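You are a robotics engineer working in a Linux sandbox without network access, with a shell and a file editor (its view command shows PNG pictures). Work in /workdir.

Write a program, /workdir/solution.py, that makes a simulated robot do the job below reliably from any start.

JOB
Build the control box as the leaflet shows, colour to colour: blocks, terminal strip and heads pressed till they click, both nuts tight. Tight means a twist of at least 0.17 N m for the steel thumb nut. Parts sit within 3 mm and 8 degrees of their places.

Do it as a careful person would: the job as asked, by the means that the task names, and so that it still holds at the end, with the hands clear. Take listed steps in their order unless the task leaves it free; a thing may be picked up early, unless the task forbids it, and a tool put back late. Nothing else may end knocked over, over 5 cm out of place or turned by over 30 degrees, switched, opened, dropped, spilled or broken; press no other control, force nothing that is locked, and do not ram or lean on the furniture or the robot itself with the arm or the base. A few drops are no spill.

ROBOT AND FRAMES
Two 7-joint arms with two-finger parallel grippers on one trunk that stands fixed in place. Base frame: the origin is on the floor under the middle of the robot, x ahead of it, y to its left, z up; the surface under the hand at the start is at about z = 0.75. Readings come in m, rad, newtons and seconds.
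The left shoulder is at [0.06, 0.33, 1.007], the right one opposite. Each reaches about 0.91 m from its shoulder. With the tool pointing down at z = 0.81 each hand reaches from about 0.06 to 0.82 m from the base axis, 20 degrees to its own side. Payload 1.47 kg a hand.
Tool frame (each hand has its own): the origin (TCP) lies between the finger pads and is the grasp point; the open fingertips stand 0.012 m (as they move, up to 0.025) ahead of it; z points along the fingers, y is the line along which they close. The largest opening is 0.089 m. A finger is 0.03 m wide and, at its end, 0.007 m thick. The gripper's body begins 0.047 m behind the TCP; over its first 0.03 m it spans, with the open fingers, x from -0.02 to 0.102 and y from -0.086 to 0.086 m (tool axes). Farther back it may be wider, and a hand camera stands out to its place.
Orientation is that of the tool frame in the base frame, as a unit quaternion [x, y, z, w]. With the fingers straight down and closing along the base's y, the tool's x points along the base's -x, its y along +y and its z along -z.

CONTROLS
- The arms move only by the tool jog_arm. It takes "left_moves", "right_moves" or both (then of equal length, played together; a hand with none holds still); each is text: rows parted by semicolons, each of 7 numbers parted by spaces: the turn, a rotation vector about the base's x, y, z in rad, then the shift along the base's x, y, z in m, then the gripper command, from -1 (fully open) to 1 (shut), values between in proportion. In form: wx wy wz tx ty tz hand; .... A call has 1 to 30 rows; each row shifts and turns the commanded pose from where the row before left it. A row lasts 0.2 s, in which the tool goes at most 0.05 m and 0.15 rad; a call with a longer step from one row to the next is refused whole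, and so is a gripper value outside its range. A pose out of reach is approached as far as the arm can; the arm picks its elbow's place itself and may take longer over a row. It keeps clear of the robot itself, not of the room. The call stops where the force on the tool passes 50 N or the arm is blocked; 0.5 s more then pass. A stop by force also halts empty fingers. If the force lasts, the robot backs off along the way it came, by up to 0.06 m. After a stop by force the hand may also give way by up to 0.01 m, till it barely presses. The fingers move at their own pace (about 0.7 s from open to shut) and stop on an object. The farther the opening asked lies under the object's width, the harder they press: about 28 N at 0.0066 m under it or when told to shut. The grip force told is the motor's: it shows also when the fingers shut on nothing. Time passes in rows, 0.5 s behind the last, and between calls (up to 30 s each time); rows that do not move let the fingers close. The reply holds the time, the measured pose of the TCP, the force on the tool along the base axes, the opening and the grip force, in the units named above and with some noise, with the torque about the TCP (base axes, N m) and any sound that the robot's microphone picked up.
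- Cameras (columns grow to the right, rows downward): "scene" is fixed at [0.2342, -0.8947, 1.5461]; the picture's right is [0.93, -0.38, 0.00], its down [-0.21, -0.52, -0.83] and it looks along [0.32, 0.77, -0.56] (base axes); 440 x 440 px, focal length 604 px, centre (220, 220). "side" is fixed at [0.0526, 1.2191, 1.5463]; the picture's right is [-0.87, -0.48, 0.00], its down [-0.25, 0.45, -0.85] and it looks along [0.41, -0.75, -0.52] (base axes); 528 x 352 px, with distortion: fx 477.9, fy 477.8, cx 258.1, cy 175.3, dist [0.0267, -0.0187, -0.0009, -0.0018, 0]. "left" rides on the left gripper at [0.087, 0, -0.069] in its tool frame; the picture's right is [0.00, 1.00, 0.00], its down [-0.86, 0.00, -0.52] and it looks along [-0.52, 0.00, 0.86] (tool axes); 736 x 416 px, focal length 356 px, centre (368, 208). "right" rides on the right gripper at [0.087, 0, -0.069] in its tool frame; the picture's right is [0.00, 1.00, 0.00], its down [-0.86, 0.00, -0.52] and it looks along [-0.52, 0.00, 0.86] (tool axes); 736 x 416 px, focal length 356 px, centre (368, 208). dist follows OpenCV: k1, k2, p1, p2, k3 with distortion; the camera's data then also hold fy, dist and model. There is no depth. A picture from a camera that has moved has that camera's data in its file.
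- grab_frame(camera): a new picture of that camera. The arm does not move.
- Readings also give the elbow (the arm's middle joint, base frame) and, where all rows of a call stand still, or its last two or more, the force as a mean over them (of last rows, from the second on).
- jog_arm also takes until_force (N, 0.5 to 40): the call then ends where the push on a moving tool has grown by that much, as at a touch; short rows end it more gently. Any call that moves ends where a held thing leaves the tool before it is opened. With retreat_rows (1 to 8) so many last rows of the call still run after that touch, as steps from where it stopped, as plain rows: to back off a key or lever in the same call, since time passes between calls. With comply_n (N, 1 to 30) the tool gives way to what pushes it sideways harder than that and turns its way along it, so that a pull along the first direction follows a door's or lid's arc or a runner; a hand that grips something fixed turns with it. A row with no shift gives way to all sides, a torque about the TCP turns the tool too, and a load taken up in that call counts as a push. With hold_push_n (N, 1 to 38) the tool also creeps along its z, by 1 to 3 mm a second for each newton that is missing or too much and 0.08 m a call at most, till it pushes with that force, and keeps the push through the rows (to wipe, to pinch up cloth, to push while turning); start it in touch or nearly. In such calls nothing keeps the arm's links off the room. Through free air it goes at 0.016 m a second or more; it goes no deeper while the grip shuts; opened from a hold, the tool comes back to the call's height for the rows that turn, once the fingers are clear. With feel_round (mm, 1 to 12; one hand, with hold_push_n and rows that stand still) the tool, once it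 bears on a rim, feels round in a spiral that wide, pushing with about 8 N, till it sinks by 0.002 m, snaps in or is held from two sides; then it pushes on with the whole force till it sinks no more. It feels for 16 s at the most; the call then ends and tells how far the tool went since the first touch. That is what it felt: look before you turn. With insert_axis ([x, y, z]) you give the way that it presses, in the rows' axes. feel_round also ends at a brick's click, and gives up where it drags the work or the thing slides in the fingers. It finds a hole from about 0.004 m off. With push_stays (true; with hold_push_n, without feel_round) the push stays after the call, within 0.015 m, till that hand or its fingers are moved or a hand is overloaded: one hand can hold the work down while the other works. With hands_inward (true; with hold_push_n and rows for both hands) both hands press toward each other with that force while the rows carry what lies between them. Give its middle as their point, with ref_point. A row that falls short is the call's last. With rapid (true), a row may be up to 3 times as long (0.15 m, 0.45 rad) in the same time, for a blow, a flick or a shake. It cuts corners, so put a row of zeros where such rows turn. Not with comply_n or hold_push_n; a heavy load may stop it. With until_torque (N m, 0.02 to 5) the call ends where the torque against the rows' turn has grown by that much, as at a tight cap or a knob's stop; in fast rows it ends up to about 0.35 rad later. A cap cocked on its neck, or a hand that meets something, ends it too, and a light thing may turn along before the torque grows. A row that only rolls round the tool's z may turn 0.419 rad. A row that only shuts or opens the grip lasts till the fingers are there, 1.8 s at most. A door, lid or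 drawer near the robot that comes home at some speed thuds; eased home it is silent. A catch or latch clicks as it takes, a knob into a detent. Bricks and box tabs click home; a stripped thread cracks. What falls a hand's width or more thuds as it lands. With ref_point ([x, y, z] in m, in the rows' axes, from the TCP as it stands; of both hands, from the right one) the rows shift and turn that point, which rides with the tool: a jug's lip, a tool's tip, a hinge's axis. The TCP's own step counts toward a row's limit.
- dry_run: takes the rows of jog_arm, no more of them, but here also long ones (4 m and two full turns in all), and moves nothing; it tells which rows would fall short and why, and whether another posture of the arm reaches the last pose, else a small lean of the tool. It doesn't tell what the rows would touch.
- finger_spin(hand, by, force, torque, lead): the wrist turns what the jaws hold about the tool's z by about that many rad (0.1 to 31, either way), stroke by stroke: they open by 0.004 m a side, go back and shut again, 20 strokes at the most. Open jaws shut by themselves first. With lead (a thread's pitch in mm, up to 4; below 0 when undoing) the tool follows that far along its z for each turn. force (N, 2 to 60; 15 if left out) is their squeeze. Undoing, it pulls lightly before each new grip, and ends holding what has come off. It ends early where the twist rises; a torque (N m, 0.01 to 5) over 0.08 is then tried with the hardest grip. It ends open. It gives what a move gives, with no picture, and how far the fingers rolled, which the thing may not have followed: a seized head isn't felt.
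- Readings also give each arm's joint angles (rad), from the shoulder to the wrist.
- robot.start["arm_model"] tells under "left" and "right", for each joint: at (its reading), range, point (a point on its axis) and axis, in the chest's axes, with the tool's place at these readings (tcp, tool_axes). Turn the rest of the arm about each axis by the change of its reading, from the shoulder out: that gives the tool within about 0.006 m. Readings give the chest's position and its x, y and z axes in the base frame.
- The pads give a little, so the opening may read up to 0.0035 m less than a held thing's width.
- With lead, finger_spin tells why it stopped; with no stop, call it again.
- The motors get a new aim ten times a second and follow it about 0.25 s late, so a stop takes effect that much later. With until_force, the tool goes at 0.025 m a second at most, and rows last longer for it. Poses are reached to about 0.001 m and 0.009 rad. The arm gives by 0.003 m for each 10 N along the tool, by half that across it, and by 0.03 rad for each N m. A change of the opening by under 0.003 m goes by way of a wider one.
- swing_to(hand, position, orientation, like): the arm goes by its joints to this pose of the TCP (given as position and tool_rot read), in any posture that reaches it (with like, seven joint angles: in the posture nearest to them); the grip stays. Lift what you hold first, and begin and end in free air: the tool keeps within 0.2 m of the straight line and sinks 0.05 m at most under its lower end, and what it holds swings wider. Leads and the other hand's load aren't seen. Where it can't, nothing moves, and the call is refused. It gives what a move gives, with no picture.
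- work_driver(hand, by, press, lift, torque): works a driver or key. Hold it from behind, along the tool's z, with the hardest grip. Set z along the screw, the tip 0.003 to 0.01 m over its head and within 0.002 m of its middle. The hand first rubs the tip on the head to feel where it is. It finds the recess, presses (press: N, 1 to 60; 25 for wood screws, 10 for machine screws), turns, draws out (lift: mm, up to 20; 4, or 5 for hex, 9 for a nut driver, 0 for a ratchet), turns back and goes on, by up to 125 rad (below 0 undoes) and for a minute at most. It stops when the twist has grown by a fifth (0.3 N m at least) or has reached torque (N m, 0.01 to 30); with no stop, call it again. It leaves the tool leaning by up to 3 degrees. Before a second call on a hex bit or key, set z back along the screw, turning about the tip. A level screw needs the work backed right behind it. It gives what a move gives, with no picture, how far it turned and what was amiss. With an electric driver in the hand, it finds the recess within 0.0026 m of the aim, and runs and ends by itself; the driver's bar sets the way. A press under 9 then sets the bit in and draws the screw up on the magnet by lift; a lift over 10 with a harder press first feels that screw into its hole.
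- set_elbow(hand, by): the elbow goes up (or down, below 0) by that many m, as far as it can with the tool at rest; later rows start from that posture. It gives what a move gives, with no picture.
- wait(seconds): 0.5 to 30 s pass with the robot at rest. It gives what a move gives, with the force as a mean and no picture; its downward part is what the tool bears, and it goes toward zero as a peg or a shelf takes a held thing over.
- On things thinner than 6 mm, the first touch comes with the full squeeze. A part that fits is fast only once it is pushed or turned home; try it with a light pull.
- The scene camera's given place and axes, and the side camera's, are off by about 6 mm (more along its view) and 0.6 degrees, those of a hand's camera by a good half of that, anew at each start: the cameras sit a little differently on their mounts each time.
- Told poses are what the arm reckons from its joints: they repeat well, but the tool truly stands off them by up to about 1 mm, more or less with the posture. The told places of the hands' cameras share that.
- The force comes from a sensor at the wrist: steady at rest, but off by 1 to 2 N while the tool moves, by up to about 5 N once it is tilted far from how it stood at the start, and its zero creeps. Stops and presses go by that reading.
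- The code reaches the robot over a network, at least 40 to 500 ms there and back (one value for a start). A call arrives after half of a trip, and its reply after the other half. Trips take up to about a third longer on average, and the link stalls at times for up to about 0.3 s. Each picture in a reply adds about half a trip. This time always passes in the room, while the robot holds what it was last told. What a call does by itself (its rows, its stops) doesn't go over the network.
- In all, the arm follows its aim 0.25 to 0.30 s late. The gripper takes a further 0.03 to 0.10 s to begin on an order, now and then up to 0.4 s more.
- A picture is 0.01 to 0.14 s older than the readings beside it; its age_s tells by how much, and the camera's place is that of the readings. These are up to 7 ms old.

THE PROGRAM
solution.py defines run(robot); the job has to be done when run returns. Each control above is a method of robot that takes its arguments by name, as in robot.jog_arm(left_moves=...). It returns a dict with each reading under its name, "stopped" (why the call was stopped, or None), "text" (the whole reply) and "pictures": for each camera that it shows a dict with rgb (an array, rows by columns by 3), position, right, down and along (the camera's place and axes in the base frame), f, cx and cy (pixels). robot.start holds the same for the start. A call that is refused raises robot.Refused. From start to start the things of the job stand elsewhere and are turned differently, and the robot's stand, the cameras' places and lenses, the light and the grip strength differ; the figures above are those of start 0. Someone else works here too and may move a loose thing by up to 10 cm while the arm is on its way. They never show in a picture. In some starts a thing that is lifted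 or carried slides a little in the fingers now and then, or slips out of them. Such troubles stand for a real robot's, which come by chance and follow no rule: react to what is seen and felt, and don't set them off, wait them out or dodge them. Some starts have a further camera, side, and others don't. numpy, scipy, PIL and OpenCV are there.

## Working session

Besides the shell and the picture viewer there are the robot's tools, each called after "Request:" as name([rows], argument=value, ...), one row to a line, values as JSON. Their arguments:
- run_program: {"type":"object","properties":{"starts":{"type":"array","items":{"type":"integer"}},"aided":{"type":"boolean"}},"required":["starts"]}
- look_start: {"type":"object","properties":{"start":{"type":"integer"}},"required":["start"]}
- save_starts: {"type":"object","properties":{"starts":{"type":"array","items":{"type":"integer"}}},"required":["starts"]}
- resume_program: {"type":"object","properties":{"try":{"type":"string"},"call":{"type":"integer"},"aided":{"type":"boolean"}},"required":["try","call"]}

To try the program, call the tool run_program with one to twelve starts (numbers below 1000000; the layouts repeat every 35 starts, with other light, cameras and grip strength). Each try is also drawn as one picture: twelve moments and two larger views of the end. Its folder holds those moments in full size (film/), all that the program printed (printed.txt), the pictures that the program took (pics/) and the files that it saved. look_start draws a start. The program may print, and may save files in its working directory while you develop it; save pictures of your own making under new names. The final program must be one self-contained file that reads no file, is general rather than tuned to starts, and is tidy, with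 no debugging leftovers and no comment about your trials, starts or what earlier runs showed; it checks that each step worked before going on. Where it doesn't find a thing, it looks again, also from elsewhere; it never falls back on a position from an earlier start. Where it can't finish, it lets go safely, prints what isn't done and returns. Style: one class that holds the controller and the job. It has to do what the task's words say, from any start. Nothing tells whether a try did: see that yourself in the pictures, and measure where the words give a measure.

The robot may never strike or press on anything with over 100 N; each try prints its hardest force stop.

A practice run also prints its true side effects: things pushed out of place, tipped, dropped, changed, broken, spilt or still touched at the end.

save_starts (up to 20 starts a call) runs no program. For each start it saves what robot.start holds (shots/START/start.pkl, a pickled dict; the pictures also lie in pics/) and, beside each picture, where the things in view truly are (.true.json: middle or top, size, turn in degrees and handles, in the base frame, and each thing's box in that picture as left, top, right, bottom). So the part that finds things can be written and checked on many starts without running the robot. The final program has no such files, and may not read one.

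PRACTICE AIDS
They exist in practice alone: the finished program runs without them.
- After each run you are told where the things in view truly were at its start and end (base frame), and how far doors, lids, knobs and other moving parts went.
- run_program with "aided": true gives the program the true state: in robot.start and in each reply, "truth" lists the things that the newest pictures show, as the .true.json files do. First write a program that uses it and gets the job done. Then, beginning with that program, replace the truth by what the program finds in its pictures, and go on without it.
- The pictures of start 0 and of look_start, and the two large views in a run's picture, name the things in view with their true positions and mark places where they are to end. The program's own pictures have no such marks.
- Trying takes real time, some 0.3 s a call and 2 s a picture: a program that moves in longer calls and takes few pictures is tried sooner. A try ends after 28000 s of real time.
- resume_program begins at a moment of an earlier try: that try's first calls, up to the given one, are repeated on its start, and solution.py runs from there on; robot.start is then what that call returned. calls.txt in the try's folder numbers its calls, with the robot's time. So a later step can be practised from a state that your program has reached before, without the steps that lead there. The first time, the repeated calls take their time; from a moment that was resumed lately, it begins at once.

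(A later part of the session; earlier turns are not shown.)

```bash
cd /workdir && ls && wc -l src/*.py
```

```text
__pycache__
dev
lib0.py
lib1.py
mk.sh
mont.py
pics
runs
shots
solution.py
src
start0
tr.py
vw.py
  155 src/a_geom.py
  119 src/b_parts.py
  156 src/c_vision.py
  297 src/d_find.py
  201 src/e_room.py
  814 src/f_job.py
 1742 total
```

```bash
cd /workdir && cat src/f_job.py | head -520
```

```text
# ---------------------------------------------------------------- the job

SURVEYS = [[(x, 0.45) for x in (0.36, 0.49, 0.62, 0.75)] + [(x, 0.15) for x in (0.75, 0.62, 0.49, 0.36)],
           [(x, y) for y in (0.55, 0.3, 0.05) for x in (0.32, 0.45, 0.58, 0.71)]]
SURVEY_GAPS = (0.045, 0.015, 0.089, 0.005, 0.075, 0.01, 0.06, 0.025)
NUDGES = MM * np.array([(0, 0), (0, 0), (1.3, 0), (-1.3, 0), (0, 1.3), (0, -1.3), (2.5, 0), (-2.5, 0)])
SEEN_WELL = 0.55
RELEASE = 7 * MM
DEAD_END = 40
NUT_WIDTH = 2 * NUT.high[0]
NUT_LEAD = 1.0                  # mm for each turn
FREE_TURNS = 5.4                # of the six from the stud's tip to the cover
TWISTS = (0.23, 0.21, 0.19)     # each is over the 0.17 N m asked for; a weak grip slips at the first


class BoxBuilder:
    """Works with one hand at a time. A step that goes wrong raises RuntimeError and is tried again."""

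    def __init__(self, robot):
        self.robot = robot
        self.reading = robot.start
        self.hand = HANDS[0]
        self.openings = dict.fromkeys(HANDS, OPEN)
        self.mounts = dict.fromkeys(HANDS, CAMERA)
        self.things = []
        self.mat = self.furniture = self.last_view = None
        self.anchor = None              # the part by which the box is seen: the base, later the cover
        self.held = self.grip = None    # the part in the fingers, and its pose in the tool's frame
        self.misses = []                # tool poses at which a grasp has failed
        self.clicked = False
        self.forethought = 0

    # ------------------------------------------------------------ state

    @property
    def tool(self):
        pose = shift(*self.reading[f"{self.hand}_position"])
        pose[:3, :3] = Rotation.from_quat(self.reading[f"{self.hand}_tool_rot"]).as_matrix()
        return pose

    @property
    def gap(self):
        return self.reading[f"{self.hand}_finger_gap"]

    @property
    def joints(self):
        return self.reading[f"{self.hand}_joint angles"]

    @property
    def box(self):
        return self.anchor.pose @ inverse(self.anchor.seat)

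    def standing(self, but=None):
        return [thing for thing in self.things if thing is not but and thing is not self.held and not thing.lost]

    def open_steps(self):
        return [(kind, seat) for kind, seat in STEPS if not any(thing.seat is seat for thing in self.things)]

    def lies_flat(self, thing):
        """Whether a part rests squarely on the bench, or on its seat."""
        floor = TABLE + (0 if thing.seat is None else thing.seat[2, 3])
        return abs(thing.pose[2, :3]).max() > 0.996 and abs(bottom_of(thing.kind, thing.pose) - floor) < 0.004

    def bodies(self, view, but):
        """What may hide a part in a view."""
        bodies = [(thing.kind.mesh, thing.pose) for thing in self.standing(but) if apart(thing.pose, view.tool) < 0.35]
        return bodies + ([(self.held.kind.mesh, view.tool @ self.grip)] if self.held and self.held is not but else [])

    def set_pose(self, thing, pose):
        thing.pose, thing.lost = pose, False
        if thing is self.anchor:
            box = self.box
            for other in self.things:
                if other.seat is not None:
                    other.pose = box @ other.seat

    # ------------------------------------------------------------ moving

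    def jog(self, poses, **options):
        """Plays one row for each tool pose, and tells why it stopped early, if it did."""
        command = np.clip(1 - 2 * self.openings[self.hand] / OPEN, -1, 1)
        rows = [" ".join(f"{value:.5f}" for value in (*step_between(a, b), command))
                for a, b in zip([self.tool] + poses, poses)]
        gap = self.gap
        for first in range(0, len(rows), 30):
            self.reading = self.robot.jog_arm(**{f"{self.hand}_moves": ";".join(rows[first:first + 30])}, **options)
            self.clicked |= "snap" in self.reading.get("heard", "")
            if self.held and self.gap < min(gap - 0.003, 0.009):
                self.held.lost = True
                name, self.held = self.held.kind.name, None
                raise RuntimeError(f"the {name} slipped out of the fingers")
            if self.reading["stopped"]:
                break
        return self.reading["stopped"]

    def follow(self, poses):
        stopped = self.jog(poses + poses[-1:])
        if stopped:
            raise RuntimeError(stopped)

    def move(self, goal):
        self.follow(between(self.hand, self.tool, goal))

    def lower(self, goal, force, step=2 * MM):
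        """Goes straight to the goal, or till it meets that force; tells whether it did meet it."""
        way = step_between(self.tool, goal)
        rows = int(min(np.linalg.norm(way[3:]) / step, 28)) + 1
        return bool(self.jog([stepped(self.tool, way * (row + 1) / rows) for row in range(rows)], until_force=force))

    def close_in(self, goal):
        """Comes to just over the goal in steps, each of which makes up for the joints' play in the last."""
        for height in (0.008, 0.005, 0.003):
            self.move(raised(goal, height))
            if height < 0.008 and apart(self.tool @ self.grip, goal @ self.grip) < 0.3 * MM:
                break

    def wiggle(self):
        """Circles a little under a light push, so that a part slips off a chamfer."""
        circle = [shift(1.2 * MM * np.cos(angle), 1.2 * MM * np.sin(angle), -0.35 * MM * angle) @ self.tool
                  for angle in np.arange(1, 13) * np.pi / 4]
        self.jog(circle + [raised(self.tool, -3.5 * MM)], until_force=12)

    def set_fingers(self, opening):
        self.openings[self.hand] = opening
        self.jog([self.tool] * 2)

    def let_go(self):
        self.set_pose(self.held, self.tool @ self.grip)
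        self.held = None
        self.set_fingers(min(self.gap + RELEASE, OPEN))

    def overhead(self, tool):
        """The tool pose, raised till the hand and its load pass over all that is near or may be moved near."""
        gap = max(self.gap, self.openings[self.hand])
        lowest, span = underside(tool, gap).min(), 0.17
        if self.held:
            lowest = min(lowest, bottom_of(self.held.kind, tool @ self.grip))
            span = max(span, self.held.kind.high[0] + 0.11)
        points = np.concatenate([carry(thing.pose, thing.kind.cloud) for thing in self.things if thing is not self.held])
        near = np.linalg.norm(points[:, :2] - tool[:2, 3], axis=1) < span
        tool = raised(tool, max(0, points[near, 2].max(initial=TABLE + 0.04) + 0.015 - lowest))
        return drawn_in(self.hand, tool, 2 * MM - reach_left(self.hand, tool))

    def room_for(self, tool):
        """How far the hand and its load stay from the furniture at a tool pose."""
        points = self.furniture[np.linalg.norm(self.furniture - tool[:3, 3], axis=1) < 0.35]
        room = clearances(self.hand, tool, max(self.gap, self.openings[self.hand]), points).min(initial=1)
        if self.held:
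            outside = abs(carry(inverse(tool @ self.grip), points)) - self.held.kind.high
            room = min(room, outside.max(1).min(initial=1))
        return room

    def travel(self, goal):
        """Goes up, across and round the furniture to a pose over the goal."""
        ends = self.overhead(self.tool), self.overhead(goal)
        enough = min(0.03, *map(self.room_for, ends)) - 3 * MM
        routes = []
        for by in (0, 0.06, 0.12, 0.2, 0.3):
            corners = [self.tool, drawn_in(self.hand, self.tool, by), drawn_in(self.hand, goal, by), goal]
            route = [ends[0]] + [self.overhead(pose) for a, b in zip(corners, corners[1:]) for pose in between(self.hand, a, b)]
            unreachable = sum(reach_left(self.hand, pose) < 0 for pose in route)
            routes.append((min(enough, *map(self.room_for, route)) - 0.01 * unreachable, route))
            if routes[-1][0] >= enough:
                break
        route = max(routes, key=lambda item: item[0])[1]
        self.follow([pose for a, b in zip([self.tool] + route, route) for pose in between(self.hand, a, b)])

    def swing(self, outward, distance=0.45):
        """Takes the plain elbow-up posture, high over the bench."""
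        position = SHOULDERS[self.hand] + [distance * np.cos(outward), distance * np.sin(outward), 0.07]
        goal = tool_at(position, outward)
        if self.furniture is None:
            self.move(raised(self.tool, max(0, position[2] - self.tool[2, 3])))
        else:
            self.travel(goal)
        self.reading = self.robot.swing_to(
            hand=self.hand, position=position.tolist(), orientation=Rotation.from_matrix(goal[:3, :3]).as_quat().tolist(),
            like=[float(-SIDES[self.hand] * outward), 0, 0, 1.8, 0, 1.4, 0])

    def park(self):
        self.swing(0.9 * SIDES[self.hand])

    def use(self, hand):
        if hand != self.hand:
            self.park()
            self.hand = hand
        elif abs(self.joints[2]) > 1.1:
            self.swing(bearing(hand, self.tool[:3, 3]), 0.52)

    # ------------------------------------------------------------ looking

    def look(self):
        self.reading = self.robot.wait(seconds=0.5)
        picture = self.robot.grab_frame(camera=self.hand)["pictures"][self.hand]
        self.last_view = make_view(picture, self.tool[:3, 3], self.gap, self.mounts[self.hand])
        return self.last_view

    def survey(self, places):
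        """Pictures straight down on the whole bench; they also tell how the cameras sit."""
        views = []
        for self.hand in HANDS:
            own = []
            for index, (x, y) in enumerate(places):
                self.openings[self.hand] = SURVEY_GAPS[index % len(SURVEY_GAPS)]
                self.move(tool_at((x, y * SIDES[self.hand], TABLE + 0.33), 0, 0.54))
                own.append(self.look())
            self.mounts[self.hand] = fit_mount(own)
            for view in own:
                view.pose = view.tool @ self.mounts[self.hand]
            self.park()
            views += own
        return views

    def take_stock(self):
        for self.hand in HANDS:
            self.park()
        views = []
        for places in SURVEYS:
            views += self.survey(places)
            self.things = find_kit(views)
            if len(self.things) == len(STEPS) + 1:
                break
        self.anchor = next((thing for thing in self.things if thing.kind is BASE), None)
        if not self.anchor:
            raise RuntimeError("the base is nowhere to be seen")
        self.anchor.seat = np.eye(4)
        self.mat = mat_cells(views, self.things)
        self.furniture = furniture_cloud(self.mat)

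    def strays(self, view, thing, within):
        """Sightings of a part's kind, standing as it did, on the mat where no other part is known to be."""
        others = [other for other in self.standing(thing) if other.seat is None or thing is not self.anchor]
        on_mat, height = CELLS[self.mat][:, :2], 0 if thing.seat is None else thing.seat[2, 3]
        return [fit for fit in sightings(view, thing.kind, [(o.kind.mesh, o.pose) for o in others], TABLE + height)
                if apart(fit.pose, thing.pose) < within and not any(overlapping(fit, other) for other in others)
                and abs(on_mat - fit.pose[:2, 3]).max(1).min() < CELL]

    def locate(self, view, thing):
        """Measures a part where it was, else looks for it nearby; tells whether it was seen."""
        height = TABLE + (0 if thing.seat is None else thing.seat[2, 3])
        plain = tilt(thing.pose) < 0.08 and abs(thing.pose[2, 3] - height) < 0.004
        where = level(thing.pose, height) if plain else thing.pose, self.bodies(view, thing)
        fit = fit_pose(view, thing.kind, *where)
        if 0.3 < fit.support < 0.7 and apart(fit.pose, thing.pose) < 0.004:
            fit.support = max(fit.support, 0.9 * fit_pose(lenient(view), thing.kind, *where).support)
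        if fit.support < 0.7 and plain:
            moved = [other for other in self.strays(view, thing, 0.16) if other.seen > 30]
            fit = max([fit] + [other for other in moved if other.support > 0.62], key=lambda fit: fit.support)
        seen = fit.support > SEEN_WELL and fit.seen > 20
        if seen:
            self.set_pose(thing, fit.pose)
        return seen

    def check_surroundings(self, view, target):
        """Measures a part and its neighbours; tells whether that part is still where it was."""
        before = target and target.pose
        if target and not self.locate(view, target):
            self.search(target)
            return False
        for thing in self.standing(target):
            if (thing.seat is None or thing is self.anchor) and apart(thing.pose, view.tool) < 0.25:
                self.locate(view, thing)
        return not target or apart(target.pose, before) < 0.007 and abs(target.pose - before).max() < 0.1

    def view_point(self, point, distance, earlier=()):
        """Takes a picture of a point with either hand: in plain sight, and from another side than the earlier ones."""
        def cost(option):
            hand, tool = option
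            camera = (tool @ CAMERA)[:3, 3]
            if effort(hand, tool) == np.inf or clearances(hand, tool, OPEN, around).min() < 0.025:
                return np.inf
            along = (around - point) @ unit(camera - point)
            hidden = (np.linalg.norm(around - point - np.outer(along, unit(camera - point)), axis=1) < 0.01) & (along > 0)
            alike = max([unit(camera - point) @ unit(view.pose[:3, 3] - point) for view in earlier] + [0.7])
            return 0.3 * effort(hand, tool) + 0.5 * (hand != self.hand) + 1.0 * hidden.any() + 8 * alike

        around = np.concatenate([self.furniture] + [carry(thing.pose, thing.kind.cloud) for thing in self.standing()])
        tools = [tool_at((0, 0, 0), yaw, lean) for yaw in np.arange(12) * np.pi / 6 for lean in (-0.2, 0, 0.3, 0.54, 0.8, 1.1)]
        options = [(hand, shift(*point - carry(tool @ CAMERA, UP * (distance + extra))) @ tool)
                   for hand in HANDS for tool in tools for extra in (0, 0.07)]
        hand, tool = min(options, key=cost)
        if cost((hand, tool)) == np.inf:
            return []
        self.use(hand)
        self.move(self.overhead(self.tool))
        self.openings[hand] = OPEN
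        self.travel(tool)
        return [self.look()]

    def examine(self, thing, view, patch):
        """Looks closely at a patch from three sides; tells whether it is the part."""
        line = np.array([on_level(view, middle_of(patch), TABLE + height) for height in np.arange(0.005, 0.11, 0.01)])
        over_box = overlapping(self.anchor, Record(kind=NUT, pose=shift(*line[4]))) and not self.anchor.lost
        views = []
        for _ in range(3):
            views += self.view_point(line[4 if over_box else 1], 0.19 + 1.2 * thing.kind.high[0], views)
        others = [(other.kind.mesh, other.pose) for other in self.standing(thing)]
        seats = [raised(self.box @ seat, kind.short / 2) for kind, seat in self.open_steps() if kind is thing.kind]
        fit = fit_anyhow([(view, others) for view in (views + [view])[:3]], thing.kind, line, seats)
        if fit.support > SEEN_WELL:
            self.set_pose(thing, fit.pose)
        return fit.support > SEEN_WELL

    def leads(self, view, thing):
        """The patches in a view that lie over the mat and may be a lost part."""
        others, on_mat = [(other.kind.mesh, other.pose) for other in self.standing(thing)], CELLS[self.mat]
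        return [patch for patch in odd_patches(view, thing.kind, others) if abs(on_mat - patch.spot)[:, :2].max(1).min() < CELL]

    def found_seated(self, view, thing):
        """Tells whether a lost part shows in one of its seats, which may hide most of it."""
        fits = [fit_pose(view, kind, self.box @ seat, self.bodies(view, thing), SEATED, (6, 3, 2))
                for kind, seat in self.open_steps()[:3] if kind is thing.kind]
        fits = [fit for fit in fits if fit.support > 0.62 and fit.seen > 20]
        if fits:
            self.set_pose(thing, max(fits, key=lambda fit: fit.support).pose)
        return bool(fits)

    def search(self, thing):
        """Looks from several places, near ones first, for a part that was moved or has fallen."""
        thing.lost, dismissed = True, []
        here, there = self.tool[:2, 3], thing.pose[:2, 3]
        spots = list(np.linspace(here, there, int(apart(self.tool, thing.pose) / 0.12) + 1))
        spots += [spot + offset for spot in (here, there) for offset in ((-0.12, 0), (0, 0.14), (0.12, 0), (0, -0.14))]
        spots += [(x + 0.05, y * SIDES[hand]) for hand in HANDS for x, y in SURVEYS[1] if not self.held]
        for x, y in spots:
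            goal = tool_at((np.clip(x - 0.03, 0.28, 0.75), y, TABLE + 0.22), 0, 0.45)
            if not self.held:
                self.use(min(HANDS, key=lambda hand: 0.2 * (hand != self.hand) - reach_left(hand, goal)))
            self.move(self.overhead(raised(self.tool, max(0, TABLE + 0.18 - self.tool[2, 3]))))
            self.openings[self.hand] = 0 if self.held else OPEN
            self.travel(goal if self.room_for(goal) > 0.02 else raised(goal, 0.11))
            view = self.look()
            if self.held:
                fit = max(self.strays(view, thing, 0.3), key=lambda fit: fit.support, default=None)
                if fit and fit.support > 0.65:
                    return self.set_pose(thing, fit.pose)
                continue
            self.check_surroundings(view, None)
            if self.found_seated(view, thing):
                return None
            for lead in self.leads(view, thing)[:2]:
                if sum(np.linalg.norm(lead.spot - spot) < 0.03 for spot in dismissed) < 2:
                    if self.examine(thing, view, lead.outline):
                        return None
                    dismissed.append(lead.spot)
        raise LookupError(f"the {thing.kind.name} is nowhere to be seen")

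    def measure_grip(self, view):
        """Measures how the held part sits: as it was gripped, or slid along the pads; tells whether it could."""
        def fit(sunk, swung, spread):
            guess = raised(pads @ turn(y=swung) @ inverse(pads) @ expected, -sunk * MM)
            return fit_pose(lenient(view), kind, guess, others, spread, (10, 5, 3, 2), level(pads, 0)[:3, :3])

        def merit(option):
            shading = likeness(view, [(kind.mesh, option.pose), view.fingers] + others, window)[1]
            slid, swung = apart(option.pose, expected) + abs(option.pose - expected)[2, 3], inverse(expected) @ option.pose
            return option.support + shading - 28 * slid - 0.5 * tilt(swung) + 0.08 * (option is best and in_place)

        kind, others, expected = self.held.kind, self.bodies(view, self.held), view.tool @ self.grip
        pads = view.tool @ shift(z=tip_of(self.gap) - 7 * MM)
        window = window_round(view, kind, carry(expected, UP * kind.high[2] / 2))
        best = fit(0, 0, GRIPPED)
        in_place = apart(best.pose, expected) < 1.2 * MM
        if not in_place or best.support < 0.78:
            slides = product((0, 3, 7, -3, -7), (0, 0.15, -0.15, 0.3, -0.3))
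            best = max([best] + [fit(sunk, swung, SLID) for sunk, swung in slides], key=merit)
        if best.support > 0.4:
            self.grip = inverse(view.tool) @ best.pose
        return best.support > 0.4

    def look_at_load(self):
        view = self.look()
        if not self.measure_grip(view):
            raise RuntimeError(f"the {self.held.kind.name} does not sit as it was gripped")
        return view

    def vantage(self, tool, seat):
        """A pose near the tool pose from which the held part leaves enough of the box in sight."""
        def cost(pose):
            if effort(self.hand, pose) == np.inf or self.room_for(pose) < 0.008:
                return np.inf
            view = Record(**{**vars(self.last_view), "tool": pose, "pose": pose @ self.mounts[self.hand]})
            bodies = [(self.anchor.kind.mesh, self.anchor.pose), (finger_mesh(self.gap), pose)] + self.bodies(view, self.anchor)
            far_end = carry(self.box @ seat, (self.held.kind.high[0], 0, 0))
            return doubt(view, bodies, far_end) + 0.002 * apart(pose, tool)

        offsets = (0, 0), (-0.04, 0), (-0.09, 0), (0, 0.04), (0, -0.04), (0, 0.08), (0, -0.08)
        return min((self.overhead(shift(*(tool[:2, :2] @ offset)) @ tool) for offset in offsets), key=cost)

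    # ------------------------------------------------------------ planning

    def hindrance(self, hand, tool, gap, thing, slack=0.0):
        """The cost of what crowds the hand at a pose, and a loose part that is in its way, if any."""
        if min(underside(tool, gap)[1:].min() - TABLE - 0.004, reach_left(hand, raised(tool, 0.06))) + slack < 0:
            return np.inf, None
        points = self.furniture[np.linalg.norm(self.furniture - tool[:3, 3], axis=1) < 0.35]
        room = clearances(hand, tool, gap, points).min(initial=1) + slack
        cost, blocker = np.inf if room < 0.006 else 2 * max(0, 1 - room / 0.03), None
        for other in self.standing(thing):
            if cost < np.inf and apart(other.pose, tool) < other.kind.high[0] + 0.13 + 0.2 * lean_of(tool):
                room = clearances(hand, tool, gap, carry(other.pose, other.kind.cloud)).min() + slack
                cost += (1.5 if other.seat is None or thing.seat is None else 0.6) * np.clip(1 - room / 0.01, 0, 1) ** 2
                if other.seat is not None and room < (-2 * MM if self.held else 0):
                    cost = np.inf
                elif other.seat is None and room < 1.5 * MM:
                    cost, blocker = cost + 5 + 40 * other.kind.high[0], other
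        return cost, blocker

    def is_clear(self, tool, gap, thing):
        cost, blocker = self.hindrance(self.hand, tool, gap, thing, 1.5 * MM)
        return cost < np.inf and not blocker

    def plan_release(self, hand, thing, grip, width, goals):
        """The best of the goals at which a hand can let go of a part that it holds in this way."""
        options = []
        for goal in goals:
            tool = goal.pose @ inverse(grip)
            if lean_of(tool) <= goal.most_lean and abs(tool[2, 1]) < 0.2:
                fall = np.clip(TABLE + 0.0045 - underside(tool, width + RELEASE)[1:].min(), 0, 0.012)
                options.append((goal.cost + 1.5 * effort(hand, tool) + 400 * fall, raised(tool, fall), goal))
        best = Record(cost=np.inf)
        for least, tool, goal in sorted(options, key=lambda option: option[0]):
            if least >= best.cost:
                break
            cost, blocker = self.hindrance(hand, tool, width + RELEASE, thing)
            if least + cost < best.cost and not self.leads_on(thing, goal):
                cost += DEAD_END
            if least + cost < best.cost:
                best = Record(cost=least + cost, blocker=blocker, goal=tool @ grip)
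        return best

    def leads_on(self, thing, goal):
        """Whether a part that is set down at a goal can be taken on from there; only so many goals are thought through."""
        if goal.onward is not None and self.forethought > 0:
            self.forethought -= 1
            pose, thing.pose = thing.pose, goal.pose
            goal.leads_on = self.plan(thing, goal.onward).cost < DEAD_END
            thing.pose, goal.onward = pose, None
        return goal.leads_on

    def plan(self, thing, goals, awkward=False):
        """The hand and the grasp that bring a part most easily to one of the goals."""
        options = [(grasp.cost + effort(hand, grasp.tool) + 0.1 * (hand != self.hand)
                    + 2 * sum(resembles(grasp.tool, miss) for miss in self.misses), hand, grasp)
                   for grasp in grasps_of(thing, awkward) for hand in HANDS]
        best, releases, floor = Record(cost=np.inf, blocker=None), {}, min(map(cost_of, goals), default=np.inf)
        for least, hand, grasp in sorted(options, key=lambda option: option[0]):
            for margin, extra in ((0.014, 0), (0.006, 0.5), (0.003, 1.5))[:2 + awkward]:
                key, opening = (hand, *grasp.grip.round(3).ravel()), min(grasp.span + margin, OPEN)
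                if least + extra + (releases[key].cost if key in releases else floor) >= best.cost:
                    break
                cost, blocker = self.hindrance(hand, grasp.tool, opening, thing)
                cost += least + extra
                if cost + floor < best.cost and key not in releases:
                    releases[key] = self.plan_release(hand, thing, grasp.grip, grasp.width, goals)
                if key in releases and cost + releases[key].cost < best.cost:
                    best = Record(cost=cost + releases[key].cost, thing=thing, hand=hand, width=grasp.width, opening=opening,
                                  hold=inverse(thing.pose) @ grasp.tool, blocker=blocker or releases[key].blocker)
        return best

    def plan_stopover(self, thing):
        goals = self.stopover_goals(thing)
        plan = self.plan(thing, goals)
        return self.plan(thing, goals, awkward=True) if plan.cost == np.inf else plan

    def seat_goals(self, kind, seat):
        """The poses in which a part is let go on the box. A nut is spun about the tool's own axis."""
        return [Record(pose=raised(self.box @ seat @ turn(z=2 * np.pi * way / kind.ways), kind.short), cost=0,
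                       most_lean=0.07 if kind is NUT else 0.45 if self.held else 0.3, onward=None, leads_on=True)
                for way in range(kind.ways)]

    def hands_for(self, kind, seat):
        """The hands that can put a part on its seat with the tool upright."""
        part = Record(kind=kind, pose=np.eye(4), seat=seat)
        grasp = [grasp for grasp in grasps_of(part) if lean_of(grasp.tool) < 0.01][-1]
        goals = self.seat_goals(kind, seat)
        if kind is NUT and any(clearances(HANDS[0], goal.pose @ grasp.tool, 0.04, self.furniture).min() < 0.008 for goal in goals):
            return []
        return [hand for hand in HANDS if reach_left(hand, raised(goals[0].pose @ grasp.tool, 0.06)) > 0.004
                and self.plan_release(hand, part, grasp.grip, grasp.width, goals).cost < np.inf]

    def free_room(self, thing):
        """For each cell, how far it is from the edge of the mat and from all but this part."""
        others = [distance_from(other.kind, other.pose) for other in self.standing(thing)]
        if thing is not self.anchor:
            others.append(distance_from(GLAND, self.box @ shift(0.14)))
        return np.min(others + [ndimage.distance_transform_edt(self.mat) * CELL - 0.01], axis=0)

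    def bench_goals(self, thing, ways, costs, onward=None):
        """The best free places on the bench, one for each zone, for a part turned in any of these ways."""
        points, radius = spine(thing.kind, ways[0])
        room = self.free_room(thing)
        spare = np.min([ndimage.shift(room, -point / CELL, order=0) for point in points - points.mean(0)], axis=0) - radius
        costs = costs + np.where(spare > 0.006, 3 * np.clip(1 - spare / 0.05, 0, 1) ** 2, np.inf)
        goals = []
        for cell in ndimage.minimum_position(costs, ZONES, np.unique(ZONES[costs < np.inf])) if costs.min() < np.inf else []:
            for way in ways:
                spot = CELLS[cell][:2] - spine(thing.kind, way)[0].mean(0)
                pose = shift(*spot, TABLE - bottom_of(thing.kind, way)) @ way
                goals.append(Record(pose=pose, cost=costs[cell], most_lean=1.15, onward=onward, leads_on=True))
        return goals

    def stopover_goals(self, thing):
        """Places on the bench that bring a part on: within reach of the other hand, or nearer to upright."""
        if thing is self.anchor:
            return self.base_goals()
        seat = next(seat for kind, seat in self.open_steps() if kind is thing.kind)
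        here, there = (np.linalg.norm(CELLS[..., :2] - pose[:2, 3], axis=2) for pose in (thing.pose, self.box @ seat))
        reach = np.any([within_reach(hand) for hand in self.hands_for(thing.kind, seat) or HANDS], axis=0)
        yaws = [turn(z=heading(self.box) + way * np.pi / 6) for way in range(12)]
        goals, onward, self.forethought = [], self.seat_goals(thing.kind, seat), 30
        for quarters in range(quarters_of(thing.pose) + 1):
            costs = np.where(reach, 1.5 * here + there + 5 * quarters, np.inf)
            if thing is not self.held and quarters == quarters_of(thing.pose) and self.lies_flat(thing):
                costs[here < 0.04] = np.inf
            ways = [yaw @ rest for yaw in yaws for rest in RESTS if quarters_of(rest) == quarters]
            groups = [[way] for way in ways] if thing.kind is COVER else [ways]
            onward = [goal for group in groups for goal in self.bench_goals(thing, group, costs, onward)]
```

```bash
cd /workdir && sed -n 520,830p src/f_job.py
```

```text
            onward = [goal for group in groups for goal in self.bench_goals(thing, group, costs, onward)]
            goals += onward
        if thing is self.held or not self.lies_flat(thing):
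            ways = [yaw @ shift(*-thing.pose[:3, 3]) @ thing.pose for yaw in yaws]
            goals += self.bench_goals(thing, ways[:1 if thing.kind is COVER else None], 1.5 * here + 25)
        return goals

    def base_goals(self):
        """Places for the base where every seat is in reach, best of both hands."""
        far = ndimage.distance_transform_edt(self.mat | (np.cumsum(self.mat, axis=0) <= 20)) * CELL
        goals = []
        for yaw in np.arange(36) * np.pi / 18:
            costs = 2 * np.linalg.norm(CELLS[..., :2] - self.box[:2, 3], axis=2) + 0.3 * abs(wrap(yaw - heading(self.box)))
            for offset in np.outer((-0.1, 0, 0.14), (np.cos(yaw), np.sin(yaw))):
                costs = costs + np.choose(sum(within_reach(hand, offset) * 1 for hand in HANDS), (np.inf, 0.6, 0))
                costs[ndimage.shift(far, -offset / CELL, order=0) < 0.12] = np.inf
            goals += self.bench_goals(self.anchor, [turn(z=yaw)], costs)
        return goals

    # ------------------------------------------------------------ handling

    def close_on(self, plan):
        """Goes down round a part and shuts the fingers; tells whether they stopped at its width."""
        thing, tool = plan.thing, plan.thing.pose @ plan.hold
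        over_it = carry(thing.pose, thing.kind.hull)[:, 2].max() + 0.003 - underside(tool, plan.opening)[0]
        for height in (over_it, 0):
            if self.lower(raised(tool, height), 5, 4 * MM) and self.tool[2, 3] > tool[2, 3] + 1.5 * MM:
                return False
        self.set_fingers(0)
        leeway = 0 if self.lies_flat(thing) else 0.004
        return -0.004 - leeway < self.gap - plan.width < 0.002 + leeway

    def pick(self, plan):
        """Takes a part as planned; tells whether it did, or found the bench changed."""
        thing, tool = plan.thing, plan.thing.pose @ plan.hold
        self.use(plan.hand)
        self.move(self.overhead(self.tool))
        self.openings[self.hand] = plan.opening
        looks_past = tool[2, 0] < -0.3
        self.travel(tool_at(thing.pose[:3, 3], heading(tool) + np.pi) if looks_past else tool)
        if not self.check_surroundings(self.look(), thing) or not self.is_clear(thing.pose @ plan.hold, plan.opening, thing):
            return False
        if looks_past:
            self.travel(thing.pose @ plan.hold)
        if not self.close_on(plan):
            self.set_fingers(plan.opening)
            self.misses.append(tool)
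            thing.lost = True
            raise RuntimeError(f"the fingers did not get hold of the {thing.kind.name}")
        self.held, self.grip = thing, squared(thing.kind, inverse(self.tool) @ thing.pose)
        self.clicked = False
        return True

    def release_pose(self, goals):
        release = self.plan_release(self.hand, self.held, self.grip, self.gap, goals)
        if release.cost == np.inf or release.blocker:
            raise RuntimeError(f"there is no way to let go of the {self.held.kind.name} as it is held")
        return release.goal

    def put_down(self):
        """Sets the held part on a free place of the bench; one that was or is tipped has to be found anew."""
        thing = self.held
        tipped = tilt(thing.pose) > 0.1
        for _ in range(3):
            thing.pose = self.tool @ self.grip
            goal = self.release_pose(self.stopover_goals(thing))
            self.travel(goal @ inverse(self.grip))
            view = self.look()
            measured = self.measure_grip(view)
            self.check_surroundings(view, None)
            if (self.is_clear(goal @ inverse(self.grip), self.gap + RELEASE, thing)
                    and not any(overlapping(Record(kind=thing.kind, pose=goal), other, 1.0) for other in self.standing())):
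                break
        self.travel(goal @ inverse(self.grip))
        if not self.lower(raised(goal @ inverse(self.grip), 0.006), 4, 4 * MM):
            self.lower(raised(goal @ inverse(self.grip), -0.006), 2.5, MM)
        self.let_go()
        self.set_pose(thing, raised(thing.pose, TABLE - bottom_of(thing.kind, thing.pose)))
        thing.lost = tipped or not measured or tilt(thing.pose) > 0.07

    def make_way(self, plan):
        """Carries out a plan that ends on the bench, or first moves what is in its way."""
        for _ in range(3):
            if plan.cost < np.inf and plan.blocker:
                plan = self.plan_stopover(plan.blocker)
        if plan.cost == np.inf or plan.blocker:
            raise RuntimeError("no hand can get at the part")
        if self.pick(plan):
            self.put_down()

    def insert(self, seat):
        """Brings the held part over its seat and lowers it in, trying again if it lands on a rim."""
        def aim(height):
            return raised(self.box @ place @ inverse(self.grip), height)

        def goes_in(force):
            self.lower(raised(self.tool, aim(-2 * MM)[2, 3] - self.tool[2, 3]), force)
            falls_home = entry > 0.018
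            return self.tool[2, 3] < aim((9 if falls_home else 2.5) * MM)[2, 3]

        kind, settled = self.held.kind, False
        entry = kind.entry - kind.short
        for nudge in NUDGES:
            for _ in range(0 if settled else 4):
                place = inverse(self.box) @ self.release_pose(self.seat_goals(kind, seat))
                self.travel(self.vantage(aim(0), seat))
                if self.check_surroundings(self.look_at_load(), self.anchor):
                    break
            if not settled:
                self.travel(aim(entry))
            self.move(aim(entry + 0.012))
            view = self.look_at_load()
            fit = fit_pose(lenient(view), self.anchor.kind, self.anchor.pose, self.bodies(view, self.anchor), KNOWN, (5, 3, 2))
            settled = (fit.support > 0.45 or fit.seen < 40) and lean_of(aim(0)) < self.seat_goals(kind, seat)[0].most_lean
            if settled:
                self.set_pose(self.anchor, fit.pose)
                self.close_in(shift(*self.tool[:2, :2] @ nudge) @ aim(entry))
                if goes_in(3):
                    return
                self.wiggle()
                if goes_in(8):
                    return
                self.move(raised(self.tool, aim(entry + 0.006)[2, 3] - self.tool[2, 3]))
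        raise RuntimeError(f"the {kind.name} does not go into its place")

    def press_home(self):
        """Presses the held part ever harder till it clicks; tells whether it did."""
        for force in (14, 19, 24, 30):
            if not self.clicked:
                self.lower(raised(self.tool, -0.022), force, MM)
        return self.clicked

    def roll(self, by, **options):
        rows = int(abs(by) / 0.4) + 1
        return self.jog([self.tool @ turn(z=by * (row + 1) / rows) for row in range(rows)], **options)

    def run_down(self):
        """Spins a nut from the stud's tip most of the way down, with the jaws kept narrow to pass the necks."""
        left = 2 * np.pi * FREE_TURNS
        while left > 0.1:
            by = np.clip(2.4 - self.joints[6], 0, min(left, 2.75))
            if self.roll(by, until_torque=0.15):
                return
            left -= by
            self.set_fingers(NUT_WIDTH + 7 * MM)
            self.jog([raised(self.tool, -NUT_LEAD * MM * by / (2 * np.pi))])
            self.roll(-1.4 - self.joints[6])
            self.set_fingers(NUT_WIDTH - 3 * MM)
            if not -2 * MM < self.gap - NUT_WIDTH < 3 * MM:
                raise RuntimeError("the fingers lost the nut")

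    def spin(self, by, torque, **options):
        """Turns the nut between the fingers; tells whether the twist rose to that torque."""
        self.reading = self.robot.finger_spin(hand=self.hand, by=by, force=15, torque=torque, **options)
        self.openings[self.hand] = NUT_WIDTH + 0.012
        if abs(self.gap - self.openings[self.hand]) > 0.008:
            raise RuntimeError("the fingers lost the nut")
        return "torque asked" in (self.reading["stopped"] or "")

    def tighten(self, seat, fresh):
        """Spins the held nut down its stud, takes a deeper hold and brings it to its torque."""
        nut, self.held = self.held, None
        nut.pose, nut.lost = self.tool @ self.grip, True
        if fresh:
            self.run_down()
        deep = (self.box @ seat)[2, 3] + 3 * MM + tip_of(NUT_WIDTH)
        for _ in range(24):
            if self.spin(2, 0.15, lead=NUT_LEAD):
                self.lower(raised(self.tool, deep - self.tool[2, 3]), 4)
                if any(self.spin(0.7, torque) for torque in TWISTS):
                    return
        raise RuntimeError("the nut does not get tight")

    def fasten(self, seat, fresh=True):
        """Makes the held part fast on its seat and lets go. One that is not freshly set there may be fast already."""
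        thing = self.held
        if thing.kind is NUT:
            return self.tighten(seat, fresh)
        silent = thing.kind.clicks and not self.press_home()
        self.let_go()
        if silent and fresh:
            thing.lost = True
            raise RuntimeError(f"the {thing.kind.name} did not click")

    def confirm(self, thing, seat):
        """Checks in a picture, from other places if need be, that a part sits in its place."""
        above = self.overhead(self.tool)
        for offset in ((0, 0), (0, 0.04), (-0.04, -0.04)):
            self.travel(shift(*above[:2, :2] @ offset) @ above)
            view = lenient(self.look())
            if thing.kind is not COVER:
                self.locate(view, self.anchor)
            place = self.box @ seat
            fit = fit_pose(view, thing.kind, place, self.bodies(view, thing), SEATED)
            if (fit.support > 0.5 and apart(fit.pose, place) < (6 if thing.kind is COVER else 3) * MM
                    and abs(fit.pose - place)[2, 3] < 3 * MM and tilt(fit.pose) < min(0.14, 3 * MM / thing.kind.high[0])):
                thing.pose, thing.seat, thing.lost = place, seat, False
                if thing.kind is COVER:
                    self.anchor = thing
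                return
        thing.lost = True
        raise RuntimeError(f"the {thing.kind.name} does not sit in its place")

    def has_entered(self, thing, seat):
        """Whether a loose part stands in a seat, as it may after a fall."""
        offset = inverse(self.box @ seat) @ thing.pose
        highest = thing.kind.entry - MM if thing.kind.clicks or thing.kind is NUT else 3 * MM
        return (apart(offset, np.eye(4)) < 3.5 * MM and offset[2, 3] < highest and tilt(offset) < 0.15
                and (thing.kind.ways == ROUND or np.cos(thing.kind.ways * heading(offset)) > 0.9))

    def finish_entered(self, thing, seat):
        if thing.kind.clicks or thing.kind is NUT:
            plan = self.plan(thing, self.seat_goals(thing.kind, seat))
            if plan.cost == np.inf or plan.blocker:
                return self.make_way(plan)
            if not self.pick(plan):
                return None
            self.fasten(seat, fresh=False)
        return self.confirm(thing, seat)

    def bring(self, parts, kind, seat):
        """Fits the handiest of these parts, or moves it or what is in its way a stage on."""
        goals = self.seat_goals(kind, seat)
        plan = min((self.plan(thing, goals if thing.kind is kind and self.lies_flat(thing) else []) for thing in parts), key=cost_of)
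        if plan.cost > 4:
            stopover = min(map(self.plan_stopover, parts), key=cost_of)
            if stopover.cost + 2.5 < plan.cost or plan.cost == np.inf:
                return self.make_way(stopover)
        if plan.blocker:
            return self.make_way(plan)
        if self.pick(plan):
            self.insert(seat)
            self.fasten(seat)
            self.confirm(plan.thing, seat)

    def fit_part(self, kind, seat):
        """Makes one move toward getting a part of this kind on the seat; tells whether one is there."""
        for thing in self.things:
            if thing.lost:
                self.search(thing)
        loose = [thing for thing in self.things if thing.seat is None]
        own = [thing for thing in loose if thing.kind is kind]
        entered = [(thing, place) for other, place in self.open_steps() for thing in own
                   if other is kind and self.has_entered(thing, place)]
        on_box = [thing for thing in loose if overlapping(thing, Record(kind=kind, pose=self.box @ seat), 1.0)
                  or overlapping(thing, self.anchor) and not self.lies_flat(thing)]
        if not own:
            raise LookupError(f"no {kind.name} was found")
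        if entered:
            self.finish_entered(*entered[0])
        else:
            self.bring(on_box or own, kind, seat)
        return any(thing.seat is seat for thing in self.things)

    def place_base(self):
        """Moves the base only if some seat on it is out of reach; tells whether all are in reach."""
        if self.anchor.lost:
            self.search(self.anchor)
        if all(self.hands_for(kind, seat) for kind, seat in STEPS):
            return True
        return self.make_way(self.plan(self.anchor, self.base_goals()))

    def persist(self, step, *arguments):
        """Repeats a step till it tells that it is done."""
        reason = "it took too many moves"
        for _ in range(20):
            try:
                if self.held:
                    self.put_down()
                if step(*arguments):
                    return
            except (RuntimeError, self.robot.Refused) as setback:
                reason = setback
        raise RuntimeError(reason)

    def build(self):
        try:
            self.take_stock()
            self.persist(self.place_base)
            while self.open_steps():
                self.persist(self.fit_part, *self.open_steps()[0])
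            print("The control box is built.")
        except (RuntimeError, LookupError, self.robot.Refused) as reason:
            print(f"Stopped, as {reason}. Not done: {', '.join(kind.name for kind, _ in self.open_steps())}.")
        try:
            if self.held:
                self.lower(raised(self.tool, TABLE - self.tool[2, 3]), 3)
                self.let_go()
            self.park()
        except (RuntimeError, self.robot.Refused) as reason:
            print(f"The hand could not be taken clear: {reason}.")


def run(robot):
    BoxBuilder(robot).build()
```

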